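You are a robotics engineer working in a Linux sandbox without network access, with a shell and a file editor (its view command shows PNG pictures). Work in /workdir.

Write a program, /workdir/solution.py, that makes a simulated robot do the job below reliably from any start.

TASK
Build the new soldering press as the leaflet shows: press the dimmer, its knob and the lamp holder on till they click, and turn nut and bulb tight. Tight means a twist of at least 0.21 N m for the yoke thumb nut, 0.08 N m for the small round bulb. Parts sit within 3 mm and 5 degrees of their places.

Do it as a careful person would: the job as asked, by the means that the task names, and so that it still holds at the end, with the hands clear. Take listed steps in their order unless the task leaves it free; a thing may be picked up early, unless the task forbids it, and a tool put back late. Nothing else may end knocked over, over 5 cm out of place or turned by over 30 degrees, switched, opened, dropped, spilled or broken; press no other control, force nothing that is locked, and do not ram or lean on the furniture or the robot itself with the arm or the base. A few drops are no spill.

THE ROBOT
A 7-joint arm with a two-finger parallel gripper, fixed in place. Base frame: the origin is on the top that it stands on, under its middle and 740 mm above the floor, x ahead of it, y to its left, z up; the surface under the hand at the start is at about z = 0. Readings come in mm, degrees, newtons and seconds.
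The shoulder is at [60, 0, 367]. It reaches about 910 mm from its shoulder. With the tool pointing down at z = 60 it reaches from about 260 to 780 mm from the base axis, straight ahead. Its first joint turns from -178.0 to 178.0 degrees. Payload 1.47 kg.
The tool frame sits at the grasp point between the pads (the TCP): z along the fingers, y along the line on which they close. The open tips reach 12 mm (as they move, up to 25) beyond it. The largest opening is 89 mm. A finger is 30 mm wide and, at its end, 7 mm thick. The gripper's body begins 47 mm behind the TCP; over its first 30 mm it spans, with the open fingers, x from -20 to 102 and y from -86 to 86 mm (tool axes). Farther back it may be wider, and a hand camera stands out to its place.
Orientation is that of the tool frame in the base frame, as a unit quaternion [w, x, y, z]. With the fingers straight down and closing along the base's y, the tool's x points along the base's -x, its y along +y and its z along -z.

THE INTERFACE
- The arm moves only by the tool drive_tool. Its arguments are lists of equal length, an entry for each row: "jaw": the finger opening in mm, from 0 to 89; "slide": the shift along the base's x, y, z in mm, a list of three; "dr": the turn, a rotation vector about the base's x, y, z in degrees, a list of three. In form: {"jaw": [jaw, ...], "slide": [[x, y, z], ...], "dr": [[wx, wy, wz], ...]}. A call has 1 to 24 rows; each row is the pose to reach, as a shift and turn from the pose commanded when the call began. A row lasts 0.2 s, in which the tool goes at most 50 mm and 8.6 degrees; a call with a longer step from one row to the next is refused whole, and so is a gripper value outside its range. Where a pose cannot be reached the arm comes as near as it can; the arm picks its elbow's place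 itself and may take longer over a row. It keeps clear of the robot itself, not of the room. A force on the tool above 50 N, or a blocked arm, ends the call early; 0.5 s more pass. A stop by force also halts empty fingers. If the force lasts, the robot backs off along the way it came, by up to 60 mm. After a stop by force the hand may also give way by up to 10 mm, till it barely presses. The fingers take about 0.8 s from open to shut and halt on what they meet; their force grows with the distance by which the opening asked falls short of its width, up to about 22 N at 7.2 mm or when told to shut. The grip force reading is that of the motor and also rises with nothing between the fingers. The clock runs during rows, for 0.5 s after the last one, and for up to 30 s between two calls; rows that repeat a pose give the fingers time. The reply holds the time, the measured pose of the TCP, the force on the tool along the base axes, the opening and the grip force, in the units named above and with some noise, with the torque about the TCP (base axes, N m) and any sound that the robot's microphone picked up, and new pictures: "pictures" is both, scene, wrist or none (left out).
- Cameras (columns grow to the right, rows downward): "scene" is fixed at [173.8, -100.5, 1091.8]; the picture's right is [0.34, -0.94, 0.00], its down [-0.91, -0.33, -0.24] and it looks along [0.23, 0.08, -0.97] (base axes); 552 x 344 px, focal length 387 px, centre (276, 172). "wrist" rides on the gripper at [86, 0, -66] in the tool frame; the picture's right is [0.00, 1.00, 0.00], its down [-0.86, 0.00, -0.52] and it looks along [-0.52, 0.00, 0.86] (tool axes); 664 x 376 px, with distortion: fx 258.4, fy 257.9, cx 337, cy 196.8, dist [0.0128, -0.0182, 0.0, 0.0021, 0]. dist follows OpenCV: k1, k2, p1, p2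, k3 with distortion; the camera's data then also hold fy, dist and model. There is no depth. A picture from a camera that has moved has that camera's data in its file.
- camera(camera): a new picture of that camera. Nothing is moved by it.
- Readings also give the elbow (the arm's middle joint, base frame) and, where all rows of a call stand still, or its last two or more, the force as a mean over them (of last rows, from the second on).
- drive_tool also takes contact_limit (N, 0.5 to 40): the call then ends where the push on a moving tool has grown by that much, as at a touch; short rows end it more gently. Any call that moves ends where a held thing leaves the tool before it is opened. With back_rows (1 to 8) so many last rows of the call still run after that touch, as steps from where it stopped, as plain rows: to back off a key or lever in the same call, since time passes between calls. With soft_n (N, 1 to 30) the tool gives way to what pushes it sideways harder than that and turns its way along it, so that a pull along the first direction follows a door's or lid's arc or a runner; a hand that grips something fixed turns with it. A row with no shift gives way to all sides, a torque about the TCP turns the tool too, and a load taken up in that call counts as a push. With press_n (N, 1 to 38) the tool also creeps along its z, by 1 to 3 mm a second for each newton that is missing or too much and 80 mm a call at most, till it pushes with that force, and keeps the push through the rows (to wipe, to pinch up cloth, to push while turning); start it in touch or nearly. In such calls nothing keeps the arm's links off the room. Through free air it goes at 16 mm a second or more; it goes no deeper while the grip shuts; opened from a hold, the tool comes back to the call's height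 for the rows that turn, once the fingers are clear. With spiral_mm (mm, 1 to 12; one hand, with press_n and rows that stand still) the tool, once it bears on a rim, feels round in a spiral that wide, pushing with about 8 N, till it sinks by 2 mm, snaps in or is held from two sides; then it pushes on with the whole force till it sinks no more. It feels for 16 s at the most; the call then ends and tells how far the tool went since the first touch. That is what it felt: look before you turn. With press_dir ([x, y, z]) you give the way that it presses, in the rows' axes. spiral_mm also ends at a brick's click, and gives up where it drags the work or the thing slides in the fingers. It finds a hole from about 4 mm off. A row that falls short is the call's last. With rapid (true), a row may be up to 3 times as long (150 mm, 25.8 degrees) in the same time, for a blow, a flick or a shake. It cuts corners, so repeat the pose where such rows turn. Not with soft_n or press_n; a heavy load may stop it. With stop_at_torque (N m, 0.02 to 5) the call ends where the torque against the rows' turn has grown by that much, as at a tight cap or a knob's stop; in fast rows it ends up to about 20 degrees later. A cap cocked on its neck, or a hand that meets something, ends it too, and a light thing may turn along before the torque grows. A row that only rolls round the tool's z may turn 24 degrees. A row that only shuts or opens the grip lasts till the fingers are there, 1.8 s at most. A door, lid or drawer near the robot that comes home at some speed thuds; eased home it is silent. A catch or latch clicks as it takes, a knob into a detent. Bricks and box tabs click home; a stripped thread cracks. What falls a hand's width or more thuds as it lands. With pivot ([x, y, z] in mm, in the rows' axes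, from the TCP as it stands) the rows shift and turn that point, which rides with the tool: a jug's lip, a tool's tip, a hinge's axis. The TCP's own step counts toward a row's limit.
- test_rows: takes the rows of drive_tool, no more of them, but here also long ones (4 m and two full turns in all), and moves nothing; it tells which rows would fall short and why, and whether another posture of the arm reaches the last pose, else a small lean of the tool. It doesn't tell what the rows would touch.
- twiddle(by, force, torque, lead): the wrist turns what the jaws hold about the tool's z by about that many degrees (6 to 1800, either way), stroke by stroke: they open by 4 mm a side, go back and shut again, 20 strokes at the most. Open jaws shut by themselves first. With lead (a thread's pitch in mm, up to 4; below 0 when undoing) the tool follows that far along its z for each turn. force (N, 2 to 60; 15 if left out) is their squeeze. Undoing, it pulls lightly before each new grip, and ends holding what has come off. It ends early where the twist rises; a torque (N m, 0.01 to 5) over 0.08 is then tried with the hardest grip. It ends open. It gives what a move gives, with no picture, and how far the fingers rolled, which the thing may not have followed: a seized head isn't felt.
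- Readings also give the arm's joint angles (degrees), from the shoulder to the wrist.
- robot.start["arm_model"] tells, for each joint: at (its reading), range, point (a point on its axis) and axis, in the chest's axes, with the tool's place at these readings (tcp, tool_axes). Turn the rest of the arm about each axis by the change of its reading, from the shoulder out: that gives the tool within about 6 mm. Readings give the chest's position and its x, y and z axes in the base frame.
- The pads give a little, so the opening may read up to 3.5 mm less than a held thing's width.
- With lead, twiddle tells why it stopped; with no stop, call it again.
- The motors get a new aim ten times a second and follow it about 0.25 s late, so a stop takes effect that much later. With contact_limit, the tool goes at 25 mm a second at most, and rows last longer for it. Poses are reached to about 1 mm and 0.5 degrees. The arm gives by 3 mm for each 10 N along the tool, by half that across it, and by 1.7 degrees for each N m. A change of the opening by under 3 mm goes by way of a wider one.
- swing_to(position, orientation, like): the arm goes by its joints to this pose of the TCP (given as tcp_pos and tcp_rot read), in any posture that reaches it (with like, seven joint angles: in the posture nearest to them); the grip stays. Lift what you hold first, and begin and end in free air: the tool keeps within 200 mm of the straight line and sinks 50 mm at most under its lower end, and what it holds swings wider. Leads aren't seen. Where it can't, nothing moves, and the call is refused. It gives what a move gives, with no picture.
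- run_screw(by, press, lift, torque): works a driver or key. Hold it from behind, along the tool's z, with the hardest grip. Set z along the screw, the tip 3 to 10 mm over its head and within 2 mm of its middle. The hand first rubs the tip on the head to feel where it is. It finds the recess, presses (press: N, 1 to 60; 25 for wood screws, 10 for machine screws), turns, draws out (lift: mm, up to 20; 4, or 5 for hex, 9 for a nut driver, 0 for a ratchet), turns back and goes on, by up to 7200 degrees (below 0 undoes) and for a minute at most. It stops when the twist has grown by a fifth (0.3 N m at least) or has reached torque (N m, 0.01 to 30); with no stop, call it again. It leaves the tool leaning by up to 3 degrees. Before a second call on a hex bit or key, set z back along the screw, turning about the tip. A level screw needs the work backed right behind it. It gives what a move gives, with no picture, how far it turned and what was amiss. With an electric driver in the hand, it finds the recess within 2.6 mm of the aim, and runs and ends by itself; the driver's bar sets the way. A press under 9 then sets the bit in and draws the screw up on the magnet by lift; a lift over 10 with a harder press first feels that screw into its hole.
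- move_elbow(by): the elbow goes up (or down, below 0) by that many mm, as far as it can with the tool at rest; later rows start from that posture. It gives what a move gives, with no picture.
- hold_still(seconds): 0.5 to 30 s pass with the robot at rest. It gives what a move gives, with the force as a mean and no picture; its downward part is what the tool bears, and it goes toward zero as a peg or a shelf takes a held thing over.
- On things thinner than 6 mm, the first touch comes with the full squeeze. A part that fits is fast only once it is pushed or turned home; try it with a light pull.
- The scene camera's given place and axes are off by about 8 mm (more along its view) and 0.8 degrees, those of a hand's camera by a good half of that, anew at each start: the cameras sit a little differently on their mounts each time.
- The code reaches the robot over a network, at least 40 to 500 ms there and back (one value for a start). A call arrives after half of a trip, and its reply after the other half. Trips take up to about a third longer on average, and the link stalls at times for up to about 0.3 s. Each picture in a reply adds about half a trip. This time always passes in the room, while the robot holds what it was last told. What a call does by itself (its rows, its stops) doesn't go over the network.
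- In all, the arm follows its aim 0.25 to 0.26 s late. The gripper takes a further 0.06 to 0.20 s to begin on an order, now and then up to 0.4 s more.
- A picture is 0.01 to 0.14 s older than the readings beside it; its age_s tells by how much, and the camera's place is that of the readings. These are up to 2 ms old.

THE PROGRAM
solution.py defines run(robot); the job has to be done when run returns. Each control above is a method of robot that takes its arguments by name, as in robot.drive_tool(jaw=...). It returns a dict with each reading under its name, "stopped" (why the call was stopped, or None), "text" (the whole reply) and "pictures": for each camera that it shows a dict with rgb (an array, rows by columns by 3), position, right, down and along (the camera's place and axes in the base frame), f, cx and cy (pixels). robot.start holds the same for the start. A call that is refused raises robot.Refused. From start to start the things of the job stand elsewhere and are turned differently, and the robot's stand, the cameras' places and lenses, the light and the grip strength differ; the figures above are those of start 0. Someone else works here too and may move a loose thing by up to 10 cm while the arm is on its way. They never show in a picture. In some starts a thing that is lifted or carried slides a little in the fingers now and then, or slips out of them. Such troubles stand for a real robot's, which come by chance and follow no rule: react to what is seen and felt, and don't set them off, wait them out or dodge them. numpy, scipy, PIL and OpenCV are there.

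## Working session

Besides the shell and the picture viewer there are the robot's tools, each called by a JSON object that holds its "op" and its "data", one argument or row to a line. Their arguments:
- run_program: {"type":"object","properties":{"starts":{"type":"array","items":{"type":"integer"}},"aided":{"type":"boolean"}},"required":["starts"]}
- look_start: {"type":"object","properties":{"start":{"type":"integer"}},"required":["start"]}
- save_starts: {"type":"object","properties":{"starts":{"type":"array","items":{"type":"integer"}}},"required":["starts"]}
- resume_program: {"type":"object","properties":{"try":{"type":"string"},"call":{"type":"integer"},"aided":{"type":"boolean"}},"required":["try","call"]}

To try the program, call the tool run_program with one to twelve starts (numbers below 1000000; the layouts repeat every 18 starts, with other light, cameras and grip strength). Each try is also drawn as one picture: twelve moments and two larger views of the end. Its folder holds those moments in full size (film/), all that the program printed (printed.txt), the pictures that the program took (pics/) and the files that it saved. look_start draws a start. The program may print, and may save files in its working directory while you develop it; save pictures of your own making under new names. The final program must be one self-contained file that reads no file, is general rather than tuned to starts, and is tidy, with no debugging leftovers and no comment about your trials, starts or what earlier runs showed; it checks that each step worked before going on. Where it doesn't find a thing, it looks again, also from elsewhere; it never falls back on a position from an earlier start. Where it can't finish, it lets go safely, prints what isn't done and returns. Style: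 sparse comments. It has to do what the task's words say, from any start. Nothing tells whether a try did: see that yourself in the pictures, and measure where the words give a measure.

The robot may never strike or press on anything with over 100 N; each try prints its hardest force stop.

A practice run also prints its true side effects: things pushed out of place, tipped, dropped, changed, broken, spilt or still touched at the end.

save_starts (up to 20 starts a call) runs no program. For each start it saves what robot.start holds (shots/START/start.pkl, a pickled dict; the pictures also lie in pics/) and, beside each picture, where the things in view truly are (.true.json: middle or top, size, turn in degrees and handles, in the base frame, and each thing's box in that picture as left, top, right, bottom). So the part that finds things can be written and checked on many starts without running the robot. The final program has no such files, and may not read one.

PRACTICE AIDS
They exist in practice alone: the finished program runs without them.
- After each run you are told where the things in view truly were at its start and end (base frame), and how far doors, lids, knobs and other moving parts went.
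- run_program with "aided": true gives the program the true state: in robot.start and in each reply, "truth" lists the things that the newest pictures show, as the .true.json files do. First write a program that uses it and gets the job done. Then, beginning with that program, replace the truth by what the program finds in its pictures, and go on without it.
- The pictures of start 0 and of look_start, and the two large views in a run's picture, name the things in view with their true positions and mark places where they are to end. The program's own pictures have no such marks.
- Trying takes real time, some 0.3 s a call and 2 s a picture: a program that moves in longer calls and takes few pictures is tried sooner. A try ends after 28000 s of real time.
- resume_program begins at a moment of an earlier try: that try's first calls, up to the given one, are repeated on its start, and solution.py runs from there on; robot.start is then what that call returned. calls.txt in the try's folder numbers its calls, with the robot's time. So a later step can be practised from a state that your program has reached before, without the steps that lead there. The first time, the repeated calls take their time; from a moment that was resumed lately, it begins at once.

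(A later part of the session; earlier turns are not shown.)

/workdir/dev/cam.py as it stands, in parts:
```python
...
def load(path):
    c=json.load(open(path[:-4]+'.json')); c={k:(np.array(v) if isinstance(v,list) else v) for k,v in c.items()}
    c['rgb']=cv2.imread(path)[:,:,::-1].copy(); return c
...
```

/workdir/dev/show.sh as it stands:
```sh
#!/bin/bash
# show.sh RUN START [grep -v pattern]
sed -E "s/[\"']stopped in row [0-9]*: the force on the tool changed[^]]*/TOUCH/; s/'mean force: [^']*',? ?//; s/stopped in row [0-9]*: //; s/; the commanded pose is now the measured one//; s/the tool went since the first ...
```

```bash
cd /workdir && for s in 12 0; do echo START $s; bash dev/show.sh 21 $s XXX 170 | awk '/===== bulb/{f=1} f' | head -60; done
```

```text
START 12
251/383s ===== bulb
259/393s close bulb 2 score 1.03 support 0.74 n 178 (0.6 1.8) [0.2 11.2]
259/393s plan bulb slant 60 hold 4.0 take 0.9 ahead 2.4  [0.0 9.1 56.6]
265/402s before bulb score 1.06 support 0.74 n 88 (0.4 0.4) (0.2 0.1)
269/408s closed 44.2 44.6 28.4 [-0.0 0.0 0.1]
270/408s held bulb 0.53 [0.1 -0.1 0.1]
276/416s refit base 0.54 n 465 [0.3 0.1 -0.0] [0.0 -0.0 -0.0]
276/416s in hand bulb n 88 0.27 [0.0 0.0 0.3] -0.0 0.27 [0.2 0.1 0.2] -0.0 0.27 [0.2 0.1 0.2] -0.1 
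276/416s held bulb 0.27 [0.0 0.0 0.3]
276/416s refit holder 0.50 n 142 [0.0 0.0 0.1] [0.2 0.2 -0.0]
278/421s   at [0.2 -0.1 11.8] F [0.1 0.0 0.6] 
285/428s seated? bulb score 0.99 support 0.58 n 148 [0.1 0.0 7.9] tilt 0.2
293/438s   settled [0.1 0.1 0.4] axis [-0.0 0.3 63.8] stroke 100
294/440s    jaw 45.9 45.6 0.1 side -0.11 [0.1 0.1 0.1]
295/441s    jaw 44.6 44.9 0.1 side 0.06 [0.2 -0.1 0.3]
296/443s    jaw 43.3 44.5 0.7 side 0.67 [0.0 -0.7 0.3]
297/445s    jaw 42.0 44.5 6.0 side 0.83 [-0.1 -0.8 0.6]
298/448s HEARD pop in swing_to
300/450s turned twist -0.040 6.6 side 0.34 [-0.3 0.1 0.2] [0.3 -0.6 0.9]
302/453s press again holder slant 40
307/459s before holder score 0.71 support 0.46 n 105 (1.2 0.4) (1.2 0.4)
314/468s closed 35.7 36 27.9 [-0.6 -0.0 0.6]
315/470s HEARD snap in drive_tool
315/470s press 3 [-2.7 0.9 3.0] snaps 5 pops 2
333/491s   settled [0.3 -0.5 -0.7] axis [-0.4 0.0 62.7] stroke 100
334/493s    jaw 37.3 44.4 16.8 side -0.25 [-0.0 0.3 0.1]
335/496s HEARD pop in swing_to
337/498s turned twist 0.000 16.6 side 0.32 [-0.4 -0.1 0.8] [0.9 0.1 0.1]
339/501s press again holder slant 40
344/508s before holder score 0.69 support 0.44 n 104 (0.5 0.2) (0.5 0.2)
348/514s closed 35.2 36 28.3 [-0.4 0.2 0.1]
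349/516s HEARD snap in drive_tool
349/516s press 3 [-1.4 0.4 3.2] snaps 6 pops 3
364/535s   settled [0.1 -0.2 0.9] axis [-0.1 -0.5 62.9] stroke 100
365/537s    jaw 37.3 44.2 17.2 side -0.33 [0.1 0.3 -0.1]
366/540s HEARD pop in swing_to
368/542s turned twist -0.010 16.4 side 0.42 [-0.4 0.1 0.5] [0.2 0.2 1.3]
370/545s press again holder slant 40
375/551s before holder score 0.67 support 0.42 n 106 (0.6 0.4) (0.6 0.4)
378/557s closed 35.8 36 27.5 [-0.3 0.0 0.1]
379/559s HEARD snap in drive_tool
379/559s press 3 [-1.8 0.7 2.8] snaps 7 pops 4
387/571s   settled [-0.1 0.0 -0.3] axis [-0.4 -0.1 62.9] stroke 100
388/573s    jaw 37.3 44.1 16.2 side 0.08 [-0.5 0.0 1.4]
391/579s turned twist -0.030 16.9 side -0.93 [0.9 -0.2 -3.0] [-0.5 -0.2 -1.2]
394/584s   settled [0.0 0.2 0.4] axis [-0.7 -0.0 62.9] stroke 100
395/586s    jaw 37.3 45.1 17.1 side -0.02 [-0.1 0.0 0.3]
398/592s turned twist -0.030 17.0 side -0.77 [0.8 -0.1 -0.6] [-0.2 -0.3 -0.3]
407/604s   settled [0.1 0.3 -0.7] axis [-0.7 -0.1 62.9] stroke 100
408/606s    jaw 37.3 44.1 16.9 side 0.15 [-0.2 -0.1 0.4]
409/608s HEARD pop in swing_to
411/611s turned twist -0.005 16.5 side -0.06 [0.0 -0.1 0.1] [-0.0 -0.2 0.1]
413/614s press again holder slant 40
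418/621s before holder score 0.64 support 0.39 n 105 (0.3 0.4) (0.3 0.4)
421/626s closed 36.0 36 28.3 [-0.9 0.4 0.4]
422/628s press 3 [-3.2 0.4 3.3] snaps 7 pops 5
423/630s HEARD snap in drive_tool
423/630s press 5 [-2.8 1.2 4.2] snaps 8 pops 5
441/651s   settled [-0.0 -0.0 0.1] axis [-0.6 -0.0 62.9] stroke 100
442/654s    jaw 37.3 45.0 16.6 side 0.00 [-0.1 0.0 0.1]
START 0
209/300s ===== bulb
217/308s close bulb 2 score 1.00 support 0.65 n 167 (6.6 7.5) [1.0 0.1]
217/308s plan bulb slant 20 hold 4.0 take 0.4 ahead 0.3  [0.0 3.6 61.2]
222/316s before bulb score 0.47 support 0.45 n 95 (3.4 1.3) (1.3 0.3)
226/322s closed 44.5 44.6 21.7 [0.0 -0.1 0.0]
227/322s held bulb 0.46 [-0.1 0.0 0.1]
232/329s refit base 0.69 n 667 [-0.3 0.2 0.0] [0.1 0.0 -0.0]
232/329s in hand bulb n 90 0.34 [-0.6 0.1 -1.2] 0.0 0.37 [-0.5 0.1 -1.4] -0.0 0.39 [-0.6 0.1 -1.4] -2.0 
232/329s held bulb 0.37 [-0.5 0.1 -1.4]
232/329s refit holder 0.55 n 129 [0.0 0.4 0.1] [-0.1 0.0 0.0]
234/333s   at [0.7 0.6 16.7] F [-1.5 -0.6 -0.2] touch
236/335s   at [0.5 1.7 17.0] F [-0.9 -1.2 1.2] touch
238/337s   at [-0.1 0.2 17.9] F [-1.2 -0.3 1.0] touch
240/340s   at [0.2 -0.4 16.9] F [0.6 0.1 0.4] touch
242/342s   at [-0.7 -0.8 17.7] F [-0.1 -0.9 0.2] touch
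244/345s   at [-0.7 -0.1 17.5] F [0.2 0.1 0.3] touch
246/348s   at [1.2 0.3 11.5] F [0.0 -2.7 -0.3] 
253/355s seated? bulb score 1.00 support 0.64 n 149 [0.1 -0.5 7.4] tilt 0.7
269/370s   settled [-0.3 0.2 -0.6] axis [-0.1 -0.1 63.8] stroke 100
270/372s    jaw 45.9 45.5 0.1 side -0.06 [-0.1 0.1 -0.0]
271/373s    jaw 44.6 44.8 0.0 side 0.22 [-0.2 -0.2 -0.0]
272/374s    jaw 43.3 44.2 0.7 side 0.18 [-0.2 -0.1 -0.0]
273/376s    jaw 42.0 44.2 4.2 side -0.05 [0.1 0.0 0.4]
274/379s HEARD pop in swing_to
276/381s turned twist -0.025 4.6 side -0.18 [0.2 0.1 0.0] [-0.4 -0.3 0.4]
278/385s press again holder slant 40
283/392s before holder score 0.86 support 0.61 n 105 (1.8 0.2) (1.8 0.2)
286/396s closed 35.0 36 21.6 [0.1 -0.1 0.2]
287/398s HEARD snap in drive_tool
287/398s press 3 [-0.5 -0.7 2.2] snaps 4 pops 1
297/410s   settled [-0.1 0.0 -1.2] axis [-1.1 0.4 62.5] stroke 100
298/411s    jaw 37.3 44.3 17.2 side 1.04 [-0.8 -0.9 1.8]
299/414s HEARD pop in swing_to
301/416s turned twist -0.015 17.2 side 0.30 [-0.3 -0.1 -0.0] [0.8 1.4 -0.0]
303/419s press again holder slant 40
308/426s before holder score 0.78 support 0.53 n 106 (1.6 0.3) (1.6 0.3)
313/432s HEARD snap in drive_tool
313/432s closed 35.6 36 21.9 [-0.6 -0.3 0.4]
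314/434s press 3 [-1.6 -0.3 3.5] snaps 5 pops 2
321/443s HEARD pop in drive_tool
bulb: the fingers met something at the bulb
322/445s ===== bulb
328/451s close bulb 2 score 1.06 support 0.64 n 172 (2.8 0.5) [1.0 49.1]
328/451s press again holder slant 40
334/460s before holder score 0.80 support 0.55 n 106 (1.5 0.7) (1.5 0.7)
343/469s HEARD snap in drive_tool
343/469s closed 35.6 36 22.2 [0.6 1.4 0.7]
344/471s press 3 [-1.3 3.0 3.9] snaps 6 pops 3
354/483s   settled [-0.1 0.0 -0.7] axis [-1.3 -0.1 63.8] stroke 100
355/485s    jaw 45.9 46.2 0.8 side -0.08 [0.0 0.1 -0.1]
356/486s    jaw 44.6 45.5 0.0 side -0.23 [0.1 0.2 -0.2]
357/487s    jaw 43.3 44.5 1.2 side -0.99 [0.2 1.0 0.3]
358/488s    jaw 42.0 44.5 4.9 side -2.61 [-0.2 2.7 1.0]
359/490s HEARD pop in drive_tool
371/499s   settled [-0.1 0.2 -0.1] axis [-1.1 1.2 63.8] stroke 100
372/500s    jaw 45.9 45.6 0.0 side -0.12 [0.0 0.1 -0.0]
373/502s    jaw 44.6 44.3 0.4 side 0.05 [0.2 -0.1 0.2]
374/503s    jaw 43.3 44.3 1.7 side 0.10 [0.1 -0.1 0.3]
375/505s    jaw 42.0 44.3 5.2 side 0.11 [-0.2 -0.1 0.2]
378/510s turned twist -0.010 5.5 side -0.24 [0.3 0.2 0.2] [0.2 0.0 -0.1]
```

```bash
cd /workdir && python - <<'E'
import pickle,numpy as np
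np.set_printoptions(precision=2,suppress=True,linewidth=200)
for d in ('runs/010_start7','runs/010_start12'):
    L=pickle.load(open(d+'/log.pkl','rb'))
    for i,(nm,kw,r) in enumerate(L):
        if nm=='twiddle':
            for j in (i-1,i):
                r=L[j][2]
                if 'tcp_pos' in r: print(d,j,L[j][0],L[j][1] if j==i else '',r['t'],r['tcp_pos'],r['joint angles'],r['opening'],r.get('heard'),r['stopped'])
            print(r['text'][:600])
for d in ('runs/021_start12','runs/021_start3'):
    L=pickle.load(open(d+'/log.pkl','rb'))
    for i,(nm,kw,r) in enumerate(L):
        if nm=='swing_to' and i>280 and isinstance(r,dict) and 'tcp_pos' in L[i-1][2] and np.linalg.norm(np.subtract(r['tcp_pos'],L[i-1][2]['tcp_pos']))<4 and i<420:
            p=L[i-1][2]
            print(d,i,'%.1f'%(r['t']-p['t']),np.subtract(r['tcp_pos'],p['tcp_pos']),np.array(p['joint angles']),np.subtract(r['joint angles'],p['joint angles']),p['opening'],r.get('heard'))
E
```

```text
runs/010_start7 240 drive_tool  392.2 [429.6, 168.3, 113.1] [10.9, 14.1, 12.7, 141.4, -5.8, 26.0, -106.8] 44.6 None None
runs/010_start7 241 twiddle {'by': 720, 'force': 22, 'torque': 0.12, 'lead': 3.6} 395.6 [429.5, 167.9, 112.9] [12.5, 14.0, 11.1, 141.4, -5.2, 26.1, -96.3] 44.6 pop it has come off its thread and is still held
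t: 395.6
tcp_pos: [429.5, 167.9, 112.9]
tcp_rot: [-0.009, 0.467, 0.884, -0.005]
ft_force: [0.5, -0.2, -0.4]
ft_torque: [-0.02, -0.01, -0.03]
opening: 44.6
grasp_force: 24.8
joint angles: [12.5, 14.0, 11.1, 141.4, -5.2, 26.1, -96.3]
elbow: [175.4, 36.1, 642.6]
chest position: [0.1, -0.0, 367.0]
chest axes: [[1.0, 0.0, 0.0], [0.0, 1.0, 0.0], [0.0, 0.0, 1.0]]
heard: pop
fingers rolled: 11.0
strokes: 1
stopped: it has come off its thread and is still held
runs/010_start7 241 twiddle  395.6 [429.5, 167.9, 112.9] [12.5, 14.0, 11.1, 141.4, -5.2, 26.1, -96.3] 44.6 pop it has come off its thread and is still held
runs/010_start7 242 twiddle {'by': 720, 'force': 22, 'torque': 0.12, 'lead': 3.6} 461.1 [437.8, 170.3, 116.0] [23.0, 14.0, 1.1, 140.3, 0.9, 26.2, 19.7] 64.6 None None
t: 461.1
tcp_pos: [437.8, 170.3, 116.0]
tcp_rot: [-0.003, 1.0, 0.03, -0.006]
ft_force: [-0.4, 0.3, 0.0]
mean force: [0.26, 0.29, 0.39]
ft_torque: [0.01, -0.04, -0.02]
opening: 64.6
grasp_force: 0.0
joint angles: [23.0, 14.0, 1.1, 140.3, 0.9, 26.2, 19.7]
elbow: [170.8, 49.3, 638.9]
chest position: [0.1, -0.0, 367.0]
chest axes: [[1.0, 0.0, 0.0], [0.0, 1.0, 0.0], [0.0, 0.0, 1.0]]
fingers rolled: 584.0
strokes: 9Traceback (most recent call last):
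  File "<stdin>", line 4, in <module>
FileNotFoundError: [Errno 2] No such file or directory: 'runs/010_start12/log.pkl'
```

```bash
cd /workdir && python - <<'E'
import pickle,numpy as np
np.set_printoptions(precision=2,suppress=True,linewidth=200)
for d in ('runs/021_start12','runs/021_start3'):
    L=pickle.load(open(d+'/log.pkl','rb'))
    for i,(nm,kw,r) in enumerate(L):
        if nm=='swing_to' and i>250 and isinstance(r,dict) and 'tcp_pos' in L[i-1][2] and np.linalg.norm(np.subtract(r['tcp_pos'],L[i-1][2]['tcp_pos']))<4 and i<420:
            p=L[i-1][2]
            print(d[-2:],i,'%.1f'%(r['t']-p['t']),np.subtract(r['tcp_pos'],p['tcp_pos']),np.array(p['joint angles']),np.subtract(r['joint angles'],p['joint angles']),p['opening'],r.get('heard'))
L=pickle.load(open('runs/020_start7/log.pkl','rb'))
for i,(nm,kw,r) in enumerate(L[:40]):
    if isinstance(r,dict) and 'tcp_pos' in r: print(i,nm,r['t'],r['tcp_pos'],r['joint angles'])
E
```

```text
12 298 2.9 [ 0.3 -0.2  0.3] [-21.2  23.4   0.1 127.5  -0.2  29.1  -9.8] [ 0.   0.1 -0.1 -0.3  0.   0.4 99.8] 44.5 pop
12 335 2.9 [0.6 0.2 0.4] [-22.   23.6   0.7 127.2   0.   29.4 -10.1] [ -0.3   0.    0.3  -0.1  -0.4   0.1 100.2] 44.4 pop
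12 366 2.8 [0.4 0.5 0.3] [-20.6  23.3  -0.6 127.5   0.7  29.1 -10.5] [ -0.2   0.    0.2  -0.1  -0.2   0.2 100.1] 44.2 pop
12 389 3.5 [-0.6 -0.2 -1.2] [-21.1  23.5  -0.1 127.4   0.1  29.  -10.2] [ 2.   0.1 -1.9  0.1  1.3 -0.1 98.9] 44.1 None
12 393 2.8 [-0.5 -0.2 -0.3] [-19.1  23.5  -2.  127.5   1.4  29.   88.7] [ -1.4  -0.1   1.2   0.2  -0.7  -0.2 -98.3] 46.8 None
12 396 3.6 [-0.4 -0.3 -0.9] [-20.5  23.3  -0.7 127.5   0.8  29.1  -9.5] [  0.3   0.1  -0.2   0.2  -0.3  -0.4 100. ] 45.1 None
12 400 2.9 [-0.4  0.2  0. ] [-20.1  23.3  -1.  127.7   0.6  28.9  90.9] [  -0.8   -0.2    0.7    0.3   -0.5   -0.5 -100.6] 47.0 None
12 409 2.8 [-0.2 -0.1  0.4] [-20.9  23.4  -0.3 127.8   0.2  28.4  -9.6] [ 1.  -0.1 -0.9  0.   0.5  0.2 99.8] 44.1 pop
t3 343 2.9 [ 0.1 -0.1 -0.9] [-23.3  29.6   0.  116.5  -0.5  34.1  -9.6] [ 0.9  0.2 -0.9 -0.2  0.9  0.1 99.4] 44.5 None
t3 347 2.9 [-0.1  0.1 -0.2] [-22.4  29.6  -0.9 116.3   0.4  34.3  89.7] [  -0.1    0.     0.     0.3    0.2   -0.3 -100.1] 55.6 None
t3 352 3.6 [ 0.1  0.2 -0.9] [-22.5  29.6  -0.9 116.6   0.6  34.  -10.3] [-0.1  0.   0.1  0.1  0.3 -0.3 99.6] 44.3 None
t3 356 2.9 [-0.6 -0.6  0.1] [-22.6  29.6  -0.8 116.6   0.9  33.9  89.3] [  0.2  -0.1  -0.3   0.1  -0.1  -0.1 -99.5] 55.3 None
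t3 366 3.6 [-0.5 -0.1 -0.9] [-22.4  29.7  -1.  116.6   0.8  33.8 -10.1] [ -0.8   0.    0.8   0.1  -0.7  -0.2 100.4] 44.2 None
t3 370 2.8 [-0.2 -0.3 -0.2] [-23.2  29.7  -0.2 116.6   0.1  33.7  90.3] [ -0.7   0.    0.6   0.1  -0.5  -0.1 -99.8] 55.4 None
t3 382 3.6 [ 0.3  0.5 -1.2] [-23.8  29.6   0.4 116.7  -0.5  33.6  -9.6] [ 0.9  0.2 -0.9  0.   0.9 -0.1 99.4] 44.5 None
t3 386 2.9 [0.1 0.2 0.1] [-22.8  29.7  -0.5 116.6   0.4  33.7  89.8] [ -0.5   0.    0.4   0.1  -0.4  -0.1 -99.6] 55.8 None
t3 392 3.6 [-0.3  0.1 -1.2] [-23.3  29.7  -0.1 116.6   0.   33.6  -9.8] [ 0.1  0.1 -0.1  0.1  0.1 -0.2 99.7] 44.0 None
t3 396 2.8 [-0.3  0.1  0.1] [-23.2  29.7  -0.3 116.7   0.1  33.6  89.9] [  -0.3   -0.1    0.3    0.1   -0.1   -0.1 -100. ] 55.1 None
t3 411 2.9 [0.7 0.  0.2] [-23.6  29.6   0.1 116.6   0.2  33.7 -10.2] [ 0.7  0.  -0.6  0.   0.3 -0.1 99.8] 44.7 pop
0 start 500.1 [462.7, 108.4, 151.6] [-7.1, 19.6, 4.4, 128.6, 46.4, 58.4, -59.7]
1 drive_tool 501.3 [462.8, 108.3, 151.8] [-7.1, 19.6, 4.4, 128.6, 46.4, 58.3, -59.7]
2 drive_tool 502.6 [463.7, 107.1, 192.4] [-7.3, 14.0, 3.9, 128.5, 44.3, 62.8, -55.7]
3 swing_to 505.7 [429.2, 169.6, 191.6] [9.3, 1.0, 15.4, 140.6, -0.7, 38.5, -164.5]
4 drive_tool 506.9 [428.7, 169.4, 156.6] [9.2, 6.2, 15.1, 142.1, -2.5, 31.9, -162.8]
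5 drive_tool 509.5 [431.4, 167.5, 113.3] [9.8, 13.8, 13.4, 142.1, -7.0, 24.5, -159.9]
6 drive_tool 510.9 [431.2, 167.7, 113.5] [9.8, 13.8, 13.5, 142.2, -6.9, 24.5, -159.9]
7 drive_tool 512.2 [431.2, 167.7, 113.5] [9.8, 13.8, 13.5, 142.2, -6.9, 24.5, -159.9]
8 drive_tool 513.7 [431.2, 167.7, 113.5] [9.8, 13.8, 13.5, 142.2, -6.9, 24.5, -159.9]
9 drive_tool 515.0 [431.2, 167.7, 113.5] [9.8, 13.8, 13.5, 142.2, -6.9, 24.5, -159.9]
10 swing_to 516.3 [429.6, 169.1, 112.7] [22.8, 13.4, 1.6, 142.3, -0.8, 24.3, -164.3]
11 swing_to 520.2 [429.5, 169.4, 112.6] [25.6, 13.4, -1.0, 142.2, 0.6, 24.5, -15.4]
12 swing_to 524.1 [429.4, 169.5, 112.5] [21.1, 13.4, 3.3, 142.4, -1.6, 24.2, -163.6]
13 swing_to 528.0 [429.5, 169.5, 112.7] [24.4, 13.5, 0.2, 142.2, -0.4, 24.4, -14.5]
14 swing_to 531.9 [429.7, 169.2, 112.5] [25.4, 13.5, -0.7, 142.2, 0.0, 24.4, 135.0]
15 swing_to 538.8 [429.5, 169.1, 112.5] [22.8, 13.4, 1.7, 142.4, -0.6, 24.2, -164.7]
16 swing_to 540.2 [429.4, 169.5, 112.4] [26.3, 13.4, -1.6, 142.4, 1.3, 24.1, -140.8]
17 swing_to 541.7 [429.4, 169.6, 112.4] [21.4, 13.4, 3.0, 142.4, -1.5, 24.2, -164.0]
18 swing_to 543.2 [429.5, 169.2, 112.7] [24.9, 13.4, -0.3, 142.4, 0.5, 24.2, -140.4]
19 swing_to 544.7 [429.5, 169.2, 112.7] [20.0, 13.4, 4.2, 142.4, -2.3, 24.2, -163.5]
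20 swing_to 545.7 [429.5, 169.2, 112.7] [20.1, 13.4, 4.2, 142.4, -2.2, 24.2, -163.5]
21 drive_tool 547.1 [429.5, 169.2, 112.7] [20.1, 13.4, 4.2, 142.4, -2.2, 24.2, -163.5]
22 drive_tool 548.5 [429.5, 169.2, 112.7] [20.1, 13.4, 4.2, 142.4, -2.2, 24.2, -163.5]
23 drive_tool 549.9 [429.5, 169.2, 112.7] [20.1, 13.4, 4.2, 142.4, -2.2, 24.2, -163.5]
24 swing_to 550.9 [429.5, 169.2, 112.7] [20.1, 13.4, 4.2, 142.4, -2.2, 24.2, -163.5]
25 swing_to 551.9 [429.5, 169.2, 112.7] [20.1, 13.4, 4.2, 142.4, -2.2, 24.2, -163.5]
26 swing_to 552.9 [429.5, 169.2, 112.7] [20.1, 13.4, 4.2, 142.4, -2.2, 24.2, -163.5]
27 swing_to 553.9 [429.5, 169.2, 112.7] [20.1, 13.4, 4.2, 142.4, -2.2, 24.2, -163.5]
28 swing_to 554.9 [430.5, 169.0, 112.7] [20.0, 13.5, 4.2, 142.2, -2.3, 24.3, -163.5]
29 swing_to 555.9 [430.4, 169.1, 112.7] [20.0, 13.5, 4.2, 142.2, -2.3, 24.3, -163.5]
30 swing_to 556.9 [429.3, 168.9, 112.6] [20.0, 13.4, 4.2, 142.4, -2.3, 24.2, -163.4]
31 swing_to 557.9 [429.3, 168.9, 112.6] [20.0, 13.4, 4.2, 142.4, -2.3, 24.2, -163.5]
32 swing_to 558.9 [429.3, 168.9, 112.6] [20.0, 13.4, 4.2, 142.4, -2.3, 24.2, -163.5]
33 swing_to 559.9 [429.3, 169.9, 112.6] [20.1, 13.5, 4.3, 142.3, -2.3, 24.2, -163.3]
34 swing_to 560.9 [429.3, 169.8, 112.6] [20.1, 13.5, 4.3, 142.3, -2.3, 24.2, -163.3]
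35 swing_to 561.9 [429.3, 169.8, 112.6] [20.1, 13.5, 4.3, 142.3, -2.3, 24.2, -163.3]
36 swing_to 562.9 [429.3, 169.0, 112.6] [20.0, 13.4, 4.2, 142.4, -2.3, 24.2, -163.5]
37 swing_to 563.9 [429.3, 169.0, 112.7] [20.0, 13.4, 4.2, 142.4, -2.3, 24.2, -163.5]
38 swing_to 564.9 [429.5, 169.0, 113.5] [20.0, 13.2, 4.3, 142.4, -2.2, 24.4, -163.5]
39 swing_to 565.9 [429.5, 169.0, 113.5] [20.0, 13.3, 4.3, 142.4, -2.2, 24.4, -163.5]
```

```bash
cd /workdir && python - <<'E'
import pickle,numpy as np,glob
np.set_printoptions(precision=1,suppress=True,linewidth=200)
for n in range(12,18):
    d='runs/%03d_start7'%n
    L=pickle.load(open(d+'/log.pkl','rb'))
    print(d)
    last=None
    for i,(nm,kw,r) in enumerate(L):
        if not isinstance(r,dict) or 'tcp_pos' not in r: continue
        roll=kw.get('dr',[[0,0,0]])[-1][2]
        if r.get('heard') or (abs(roll)>3 and r['grasp_force']>1):
            print('  ',i,nm,len(kw.get('jaw',[])),'jaw',np.round(kw.get('jaw',[0])[-1],1),'roll %.0f'%roll,{k:v for k,v in kw.items() if k not in('jaw','slide','dr','position','orientation','like','press_dir')},r['tcp_pos'],'Fb',np.array(last.get('mean force') or last['ft_force']),'F',np.array(r.get('mean force') or r['ft_force']),r['opening'],r['grasp_force'],r.get('heard',''))
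        last=r
E
```

```text
runs/012_start7
   7 drive_tool 2 jaw 0.0 roll -0 {} [430.2, 168.5, 114.5] Fb [ 0.3  0.3 -0.6] F [-0.3  0.5 -0.8] 44.5 24.9 pop
   17 drive_tool 10 jaw 0.0 roll -60 {'press_n': 10, 'stop_at_torque': 0.13} [429.8, 169.0, 113.8] Fb [-2.8 -1.6 11.5] F [-2.8 -1.3  7.5] 44.5 24.7 
   18 drive_tool 11 jaw 0.0 roll -60 {'press_n': 10, 'stop_at_torque': 0.13} [430.4, 170.1, 113.5] Fb [-2.8 -1.3  7.5] F [-2.6 -0.3  7.9] 44.5 25.3 
   22 drive_tool 11 jaw 0.0 roll -60 {'press_n': 10, 'stop_at_torque': 0.13} [429.8, 169.2, 109.0] Fb [0.  0.1 0.1] F [-1.7  0.5  8.5] 44.8 24.8 
   23 drive_tool 10 jaw 0.0 roll -60 {'press_n': 10, 'stop_at_torque': 0.13} [430.1, 169.3, 108.4] Fb [-1.7  0.5  8.5] F [-2.   0.6  8.1] 44.8 24.8 
   27 drive_tool 11 jaw 0.0 roll -60 {'press_n': 10, 'stop_at_torque': 0.13} [429.3, 167.9, 107.6] Fb [-0.  -0.   0.1] F [-3.   0.7  9.8] 44.2 25.2 
   28 drive_tool 11 jaw 0.0 roll -60 {'press_n': 10, 'stop_at_torque': 0.13} [429.3, 168.6, 106.9] Fb [-3.   0.7  9.8] F [-4.   1.1  9.4] 44.2 24.9 
   32 drive_tool 11 jaw 0.0 roll -60 {'press_n': 10, 'stop_at_torque': 0.13} [429.7, 167.5, 106.4] Fb [ 0.1 -0.1  0.3] F [-3.4 -0.4 10. ] 44.4 24.8 
   33 drive_tool 11 jaw 0.0 roll -60 {'press_n': 10, 'stop_at_torque': 0.13} [429.5, 168.3, 106.2] Fb [-3.4 -0.4 10. ] F [-3.6  2.2  8.7] 44.4 25.0 
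   37 drive_tool 10 jaw 0.0 roll -60 {'press_n': 10, 'stop_at_torque': 0.13} [430.2, 167.8, 105.3] Fb [-0.1  0.2  0.1] F [-3.9 -0.4  8.4] 44.4 24.9 
   38 drive_tool 11 jaw 0.0 roll -60 {'press_n': 10, 'stop_at_torque': 0.13} [431.1, 169.7, 105.5] Fb [-3.9 -0.4  8.4] F [-4.6  0.6  9.4] 44.4 25.0 
   42 drive_tool 11 jaw 0.0 roll -60 {'press_n': 10, 'stop_at_torque': 0.13} [429.5, 167.7, 103.1] Fb [-0.1 -0.   0.2] F [-3.4  0.9  9.3] 44.1 24.4 
   43 drive_tool 10 jaw 0.0 roll -60 {'press_n': 10, 'stop_at_torque': 0.13} [429.0, 168.8, 102.6] Fb [-3.4  0.9  9.3] F [-3.3  1.6  9. ] 44.1 24.9 
   47 drive_tool 10 jaw 0.0 roll -60 {'press_n': 10, 'stop_at_torque': 0.13} [429.8, 167.2, 102.1] Fb [0.1 0.2 0. ] F [-3.3  0.1 10.9] 44.5 25.2 
   48 drive_tool 10 jaw 0.0 roll -60 {'press_n': 10, 'stop_at_torque': 0.13} [429.2, 168.9, 102.2] Fb [-3.3  0.1 10.9] F [-5.2  1.8  9.3] 44.5 24.5 
   52 drive_tool 11 jaw 0.0 roll -60 {'press_n': 10, 'stop_at_torque': 0.13} [428.8, 166.9, 101.6] Fb [ 0.6 -0.   1.6] F [-1.5  0.9  8.7] 44.6 25.0 
   53 drive_tool 10 jaw 0.0 roll -60 {'press_n': 10, 'stop_at_torque': 0.13} [428.3, 168.2, 101.3] Fb [-1.5  0.9  8.7] F [-2.9  1.9  9.8] 44.6 24.4 
   57 drive_tool 11 jaw 0.0 roll -60 {'press_n': 10, 'stop_at_torque': 0.13} [429.7, 167.7, 101.9] Fb [0.1 0.1 0.1] F [-1.8  0.1  8. ] 44.5 24.5 
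   58 drive_tool 11 jaw 0.0 roll -60 {'press_n': 10, 'stop_at_torque': 0.13} [430.1, 168.7, 101.9] Fb [-1.8  0.1  8. ] F [-4.3  0.1 12.2] 44.5 25.4 
runs/013_start7
   5 drive_tool 2 jaw 0.0 roll 0 {} [430.1, 168.1, 114.7] Fb [-0.6 -0.2 -0.7] F [-1.   0.2 -0.5] 44.5 24.6 pop
   20 drive_tool 11 jaw 0.0 roll -60 {'press_n': 8, 'stop_at_torque': 0.13} [429.3, 169.3, 113.9] Fb [-3.1 -2.3 14.4] F [-1.7 -1.2  5.6] 44.5 24.7 
   21 drive_tool 11 jaw 0.0 roll -60 {'press_n': 8, 'stop_at_torque': 0.13} [429.6, 169.5, 113.2] Fb [-1.7 -1.2  5.6] F [-2.5  0.5  7.2] 44.5 24.8 
runs/014_start7
   14 drive_tool 6 jaw 41.6 roll -30 {} [429.3, 168.8, 114.3] Fb [-0.1 -0.1 -0.1] F [-0.1 -0.5  0.3] 44.3 8.3 pop
   15 drive_tool 5 jaw 41.6 roll -30 {} [429.7, 168.8, 114.3] Fb [-0.1 -0.5  0.3] F [-0.4  0.3 -0.2] 44.3 8.1 
   16 drive_tool 5 jaw 41.6 roll -30 {} [429.0, 168.3, 114.1] Fb [-0.4  0.3 -0.2] F [ 0.3  0.5 -0.4] 44.3 8.4 
   17 drive_tool 5 jaw 41.6 roll -30 {} [429.6, 169.2, 114.1] Fb [ 0.3  0.5 -0.4] F [-0.2 -0.1  3.4] 44.3 8.2 
runs/015_start7
   11 drive_tool 5 jaw 0.0 roll -20 {'press_n': 10} [431.1, 168.5, 114.2] Fb [-3.5 -1.6  9.9] F [-3.7 -1.5 10.5] 44.5 24.5 pop
   12 drive_tool 6 jaw 0.0 roll -20 {'press_n': 10} [431.1, 168.4, 114.0] Fb [-3.7 -1.5 10.5] F [-3.6 -1.1 10. ] 44.5 25.5 
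   13 drive_tool 6 jaw 0.0 roll -20 {'press_n': 10} [430.6, 168.4, 113.9] Fb [-3.6 -1.1 10. ] F [-3.7 -0.9  9.8] 44.5 25.2 
   14 drive_tool 6 jaw 0.0 roll -20 {'press_n': 10} [430.3, 168.3, 113.9] Fb [-3.7 -0.9  9.8] F [-4.5 -0.6 10.8] 44.5 24.8 
   30 drive_tool 6 jaw 0.0 roll 0 {'press_n': 6} [426.2, 157.0, 59.6] Fb [-1.6 -0.4  0.3] F [-3.4 -1.8  5.9] 35.5 24.9 snap
runs/016_start7
   4 drive_tool 9 jaw 0.0 roll -0 {'contact_limit': 3} [429.7, 168.5, 114.5] Fb [-0.3 -0.2 -0.7] F [ 0.   0.8 -1.2] 44.5 24.4 pop
   13 drive_tool 6 jaw 0.0 roll 0 {'press_n': 7} [422.7, 175.5, 63.2] Fb [-0.1 -0.   0.1] F [-2.1 -1.3  7.1] 35.9 24.5 snap
   22 drive_tool 21 jaw 0.0 roll -120 {'press_n': 3, 'stop_at_torque': 0.25} [429.1, 169.2, 114.0] Fb [-0.4 -0.1  1.7] F [ 1.  -0.6  3.6] 44.6 24.8 pop
   26 drive_tool 20 jaw 0.0 roll -120 {'press_n': 3, 'stop_at_torque': 0.25} [429.2, 168.6, 112.0] Fb [-0. -0.  0.] F [-2.3  2.   0.6] 44.7 24.1 
   30 drive_tool 20 jaw 0.0 roll -120 {'press_n': 3, 'stop_at_torque': 0.25} [430.4, 168.5, 111.0] Fb [-0.1  0.2  0. ] F [-1.5  1.1  2.7] 44.6 24.8 
   34 drive_tool 20 jaw 0.0 roll -120 {'press_n': 3, 'stop_at_torque': 0.25} [429.3, 169.0, 110.2] Fb [ 0.  -0.2 -0. ] F [-0.6  0.6  2.8] 44.5 25.1 
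   38 drive_tool 20 jaw 0.0 roll -120 {'press_n': 3, 'stop_at_torque': 0.25} [429.8, 168.9, 108.9] Fb [0.  0.3 0.3] F [-1.5 -0.1  3.1] 44.7 24.2 
   42 drive_tool 3 jaw 0.0 roll -15 {'press_n': 3, 'stop_at_torque': 0.25} [430.1, 167.8, 108.0] Fb [0.2 1.1 0.1] F [2.1 1.  2.1] 44.5 24.8 
   47 drive_tool 3 jaw 0.0 roll -15 {'press_n': 3, 'stop_at_torque': 0.25} [429.3, 168.0, 107.9] Fb [0.9 0.4 2.4] F [-0.1  0.3  1.5] 44.5 24.7 
   52 drive_tool 3 jaw 0.0 roll -15 {'press_n': 3, 'stop_at_torque': 0.25} [430.0, 167.9, 107.8] Fb [-0.4  0.1  0.1] F [-0.1  0.5  1.6] 44.5 24.8 
   57 drive_tool 3 jaw 0.0 roll -15 {'press_n': 3, 'stop_at_torque': 0.25} [429.9, 168.0, 107.6] Fb [-0.7  0.7  3.2] F [1.4 0.  2.8] 44.5 24.3 
   62 drive_tool 3 jaw 0.0 roll -15 {'press_n': 3, 'stop_at_torque': 0.25} [430.0, 167.6, 107.6] Fb [1.6 0.1 2.4] F [1.1 0.1 2.6] 44.5 25.2 
   67 drive_tool 3 jaw 0.0 roll -15 {'press_n': 3, 'stop_at_torque': 0.25} [429.5, 168.0, 107.6] Fb [ 0.4 -0.1  2.9] F [0.  0.5 2.8] 44.5 25.1 
   72 drive_tool 3 jaw 0.0 roll -15 {'press_n': 3, 'stop_at_torque': 0.25} [429.9, 167.8, 107.5] Fb [-0.1  0.4  2.7] F [-0.9  1.2  4. ] 44.5 24.8 
   77 drive_tool 3 jaw 0.0 roll -15 {'press_n': 3, 'stop_at_torque': 0.25} [430.0, 168.2, 107.4] Fb [-0.2  0.3  3.4] F [-1.3 -0.4  3.7] 44.5 25.4 
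   85 drive_tool 3 jaw 0.0 roll -15 {'press_n': 3, 'stop_at_torque': 0.25} [430.6, 168.0, 107.5] Fb [-0.1  0.   0. ] F [-0.2 -0.4  2.3] 44.5 24.6 
   90 drive_tool 3 jaw 0.0 roll -15 {'press_n': 3, 'stop_at_torque': 0.25} [430.0, 168.3, 107.6] Fb [-0.7  0.2  2.9] F [-1.8  0.3  3.7] 44.5 24.7 
   95 drive_tool 3 jaw 0.0 roll -15 {'press_n': 3, 'stop_at_torque': 0.25} [429.8, 168.2, 107.4] Fb [-1.  -0.6  3.2] F [0.5 0.6 3.4] 44.5 24.9 
   100 drive_tool 3 jaw 0.0 roll -15 {'press_n': 3, 'stop_at_torque': 0.25} [429.2, 168.2, 107.3] Fb [ 0.  -0.3  2.9] F [-0.1  0.2  0.8] 44.5 24.5 
   105 drive_tool 3 jaw 0.0 roll -15 {'press_n': 3, 'stop_at_torque': 0.25} [429.6, 168.2, 107.1] Fb [-2.2  0.2  0. ] F [-3.7 -0.7  3.9] 44.5 24.9 
   110 drive_tool 3 jaw 0.0 roll -15 {'press_n': 3, 'stop_at_torque': 0.25} [429.6, 168.4, 107.1] Fb [-3.9 -0.3  3.6] F [-2.6  1.1  1.6] 44.5 24.5 
   115 drive_tool 3 jaw 0.0 roll -15 {'press_n': 3, 'stop_at_torque': 0.25} [429.3, 169.1, 107.0] Fb [-2.6  1.   2.1] F [-3.5  1.8  4.1] 44.5 25.2 
   120 drive_tool 3 jaw 0.0 roll -15 {'press_n': 3, 'stop_at_torque': 0.25} [429.5, 169.3, 107.1] Fb [-2.7  1.9  2.6] F [-3.1  2.   2.7] 44.5 24.5 
   128 drive_tool 3 jaw 0.0 roll -15 {'press_n': 3, 'stop_at_torque': 0.25} [429.8, 168.0, 107.4] Fb [0.  0.1 0.3] F [1.1 0.  2.6] 44.9 25.2 
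   133 drive_tool 3 jaw 0.0 roll -15 {'press_n': 3, 'stop_at_torque': 0.25} [429.1, 168.3, 107.2] Fb [ 0.8 -0.4  3. ] F [ 0.2 -0.9  2.9] 44.9 24.5 
   138 drive_tool 3 jaw 0.0 roll -15 {'press_n': 3, 'stop_at_torque': 0.25} [429.1, 167.9, 107.2] Fb [ 0.1 -0.7  2.8] F [0.2 0.5 0.1] 44.9 24.9 
   143 drive_tool 3 jaw 0.0 roll -15 {'press_n': 3, 'stop_at_torque': 0.25} [430.0, 168.1, 107.2] Fb [0.2 0.7 0.6] F [-1.1  1.   2.2] 44.9 25.1 
   148 drive_tool 3 jaw 0.0 roll -15 {'press_n': 3, 'stop_at_torque': 0.25} [429.7, 168.4, 107.2] Fb [-0.6  0.8  2.8] F [-0.8  1.1  3.3] 44.9 24.7 
   153 drive_tool 3 jaw 0.0 roll -15 {'press_n': 3, 'stop_at_torque': 0.25} [429.7, 168.1, 107.3] Fb [-0.8  0.9  2.6] F [-1.2  0.4  2.9] 44.9 25.6 
   158 drive_tool 3 jaw 0.0 roll -15 {'press_n': 3, 'stop_at_torque': 0.25} [429.6, 168.3, 107.2] Fb [-0.7  0.5  3.2] F [-1.6  0.2  3.9] 44.9 25.3 
   163 drive_tool 3 jaw 0.0 roll -15 {'press_n': 3, 'stop_at_torque': 0.25} [429.5, 168.3, 107.3] Fb [-0.8  0.   3. ] F [-1.2  0.8  2.8] 44.9 24.9 
   171 drive_tool 3 jaw 0.0 roll -15 {'press_n': 3, 'stop_at_torque': 0.25} [430.1, 168.9, 105.0] Fb [-0.1 -0.1  0.2] F [-0.6 -0.4  2.8] 44.4 24.9 
   176 drive_tool 3 jaw 0.0 roll -15 {'press_n': 3, 'stop_at_torque': 0.25} [430.1, 168.7, 105.0] Fb [-1.3 -0.1  2.5] F [0.1 0.2 2.3] 44.4 25.2 
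   181 drive_tool 3 jaw 0.0 roll -15 {'press_n': 3, 'stop_at_torque': 0.25} [430.1, 168.7, 105.0] Fb [-1.4  0.6  2.5] F [-0.4  0.6  3.4] 44.4 25.0 
   186 drive_tool 3 jaw 0.0 roll -15 {'press_n': 3, 'stop_at_torque': 0.25} [430.3, 169.2, 105.0] Fb [-1.4 -0.2  2.6] F [-1.1  1.1  3.3] 44.4 24.4 
   191 drive_tool 3 jaw 0.0 roll -15 {'press_n': 3, 'stop_at_torque': 0.25} [430.4, 169.1, 105.0] Fb [-1.4 -0.2  2.5] F [-2.6  1.3  3.5] 44.4 24.9 
   196 drive_tool 3 jaw 0.0 roll -15 {'press_n': 3, 'stop_at_torque': 0.25} [430.3, 169.3, 105.0] Fb [-1.2  0.8  3.5] F [-0.7  0.8  2.8] 44.4 25.5 
   201 drive_tool 3 jaw 0.0 roll -15 {'press_n': 3, 'stop_at_torque': 0.25} [430.3, 169.0, 105.0] Fb [-1.1  0.7  2.9] F [-1.2  0.8  2.5] 44.4 25.0 
   206 drive_tool 3 jaw 0.0 roll -15 {'press_n': 3, 'stop_at_torque': 0.25} [430.3, 168.7, 105.0] Fb [-1.1  0.4  3. ] F [0.  1.4 2.7] 44.4 24.9 
runs/017_start7
   4 drive_tool 9 jaw 0.0 roll -0 {'contact_limit': 3} [430.0, 168.3, 114.4] Fb [-1.5 -0.1 -0.7] F [-0.1  0.1 -0.3] 44.5 24.6 pop
   5 drive_tool 10 jaw 0.0 roll -120 {'press_n': 10} [430.6, 169.2, 113.4] Fb [-0.1  0.1 -0.3] F [-3.1 -0.1  9.1] 44.5 24.5 
   10 drive_tool 10 jaw 0.0 roll -120 {'press_n': 10} [429.2, 169.0, 109.5] Fb [0.1 0.3 0.3] F [-4.1  1.7  8.7] 45.1 25.1 
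   15 drive_tool 10 jaw 0.0 roll -120 {'press_n': 10} [429.2, 168.3, 108.6] Fb [0.3 0.3 0.1] F [-4.7  0.5  9.5] 44.1 25.0 
   20 drive_tool 11 jaw 0.0 roll -120 {'press_n': 10} [430.8, 169.2, 107.5] Fb [-0.  0.  0.] F [-3.5  1.3 10.7] 44.3 25.2 
   25 drive_tool 11 jaw 0.0 roll -120 {'press_n': 10} [428.0, 169.0, 105.2] Fb [0.3 0.5 0.5] F [-3.9  4.5  7.2] 44.6 25.4 
   30 drive_tool 10 jaw 0.0 roll -120 {'press_n': 10} [428.9, 168.0, 106.6] Fb [-0.2  0.1  1.9] F [-6.7  3.6  7.5] 44.3 25.0 
   35 drive_tool 4 jaw 0.0 roll -20 {'press_n': 10} [431.3, 165.7, 104.3] Fb [-0.1  0.1  0.9] F [-1.6 -1.7  9.8] 44.6 24.8 
   36 drive_tool 4 jaw 0.0 roll -20 {'press_n': 10} [430.2, 165.8, 104.4] Fb [-1.6 -1.7  9.8] F [-2.8 -0.1  8.9] 44.6 25.0 
   37 drive_tool 4 jaw 0.0 roll -20 {'press_n': 10} [429.8, 166.1, 104.2] Fb [-2.8 -0.1  8.9] F [-3.4  1.   9.4] 44.6 24.6 
   46 drive_tool 6 jaw 0.0 roll 0 {'press_n': 7} [429.2, 157.8, 60.6] Fb [-0.2 -0.2  0.2] F [-2.  -0.5  6.7] 36.2 24.9 snap
   54 drive_tool 1 jaw 0.0 roll 0 {} [428.4, 167.9, 109.6] Fb [-0.1  0.1 -0.8] F [0.7 1.8 1.1] 44.5 24.7 pop
   89 drive_tool 5 jaw 0.0 roll -30 {'press_n': 20} [429.8, 169.2, 106.4] Fb [-5.6 -1.4 18.3] F [-6.1 -2.  19.7] 44.4 25.3 
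   90 drive_tool 6 jaw 0.0 roll -30 {'press_n': 20} [430.1, 169.6, 106.5] Fb [-6.1 -2.  19.7] F [-6.1 -2.2 18.4] 44.4 25.0 
   91 drive_tool 5 jaw 0.0 roll -30 {'press_n': 20} [430.7, 169.9, 106.3] Fb [-6.1 -2.2 18.4] F [-5.  -2.1 21.2] 44.4 24.8 
```

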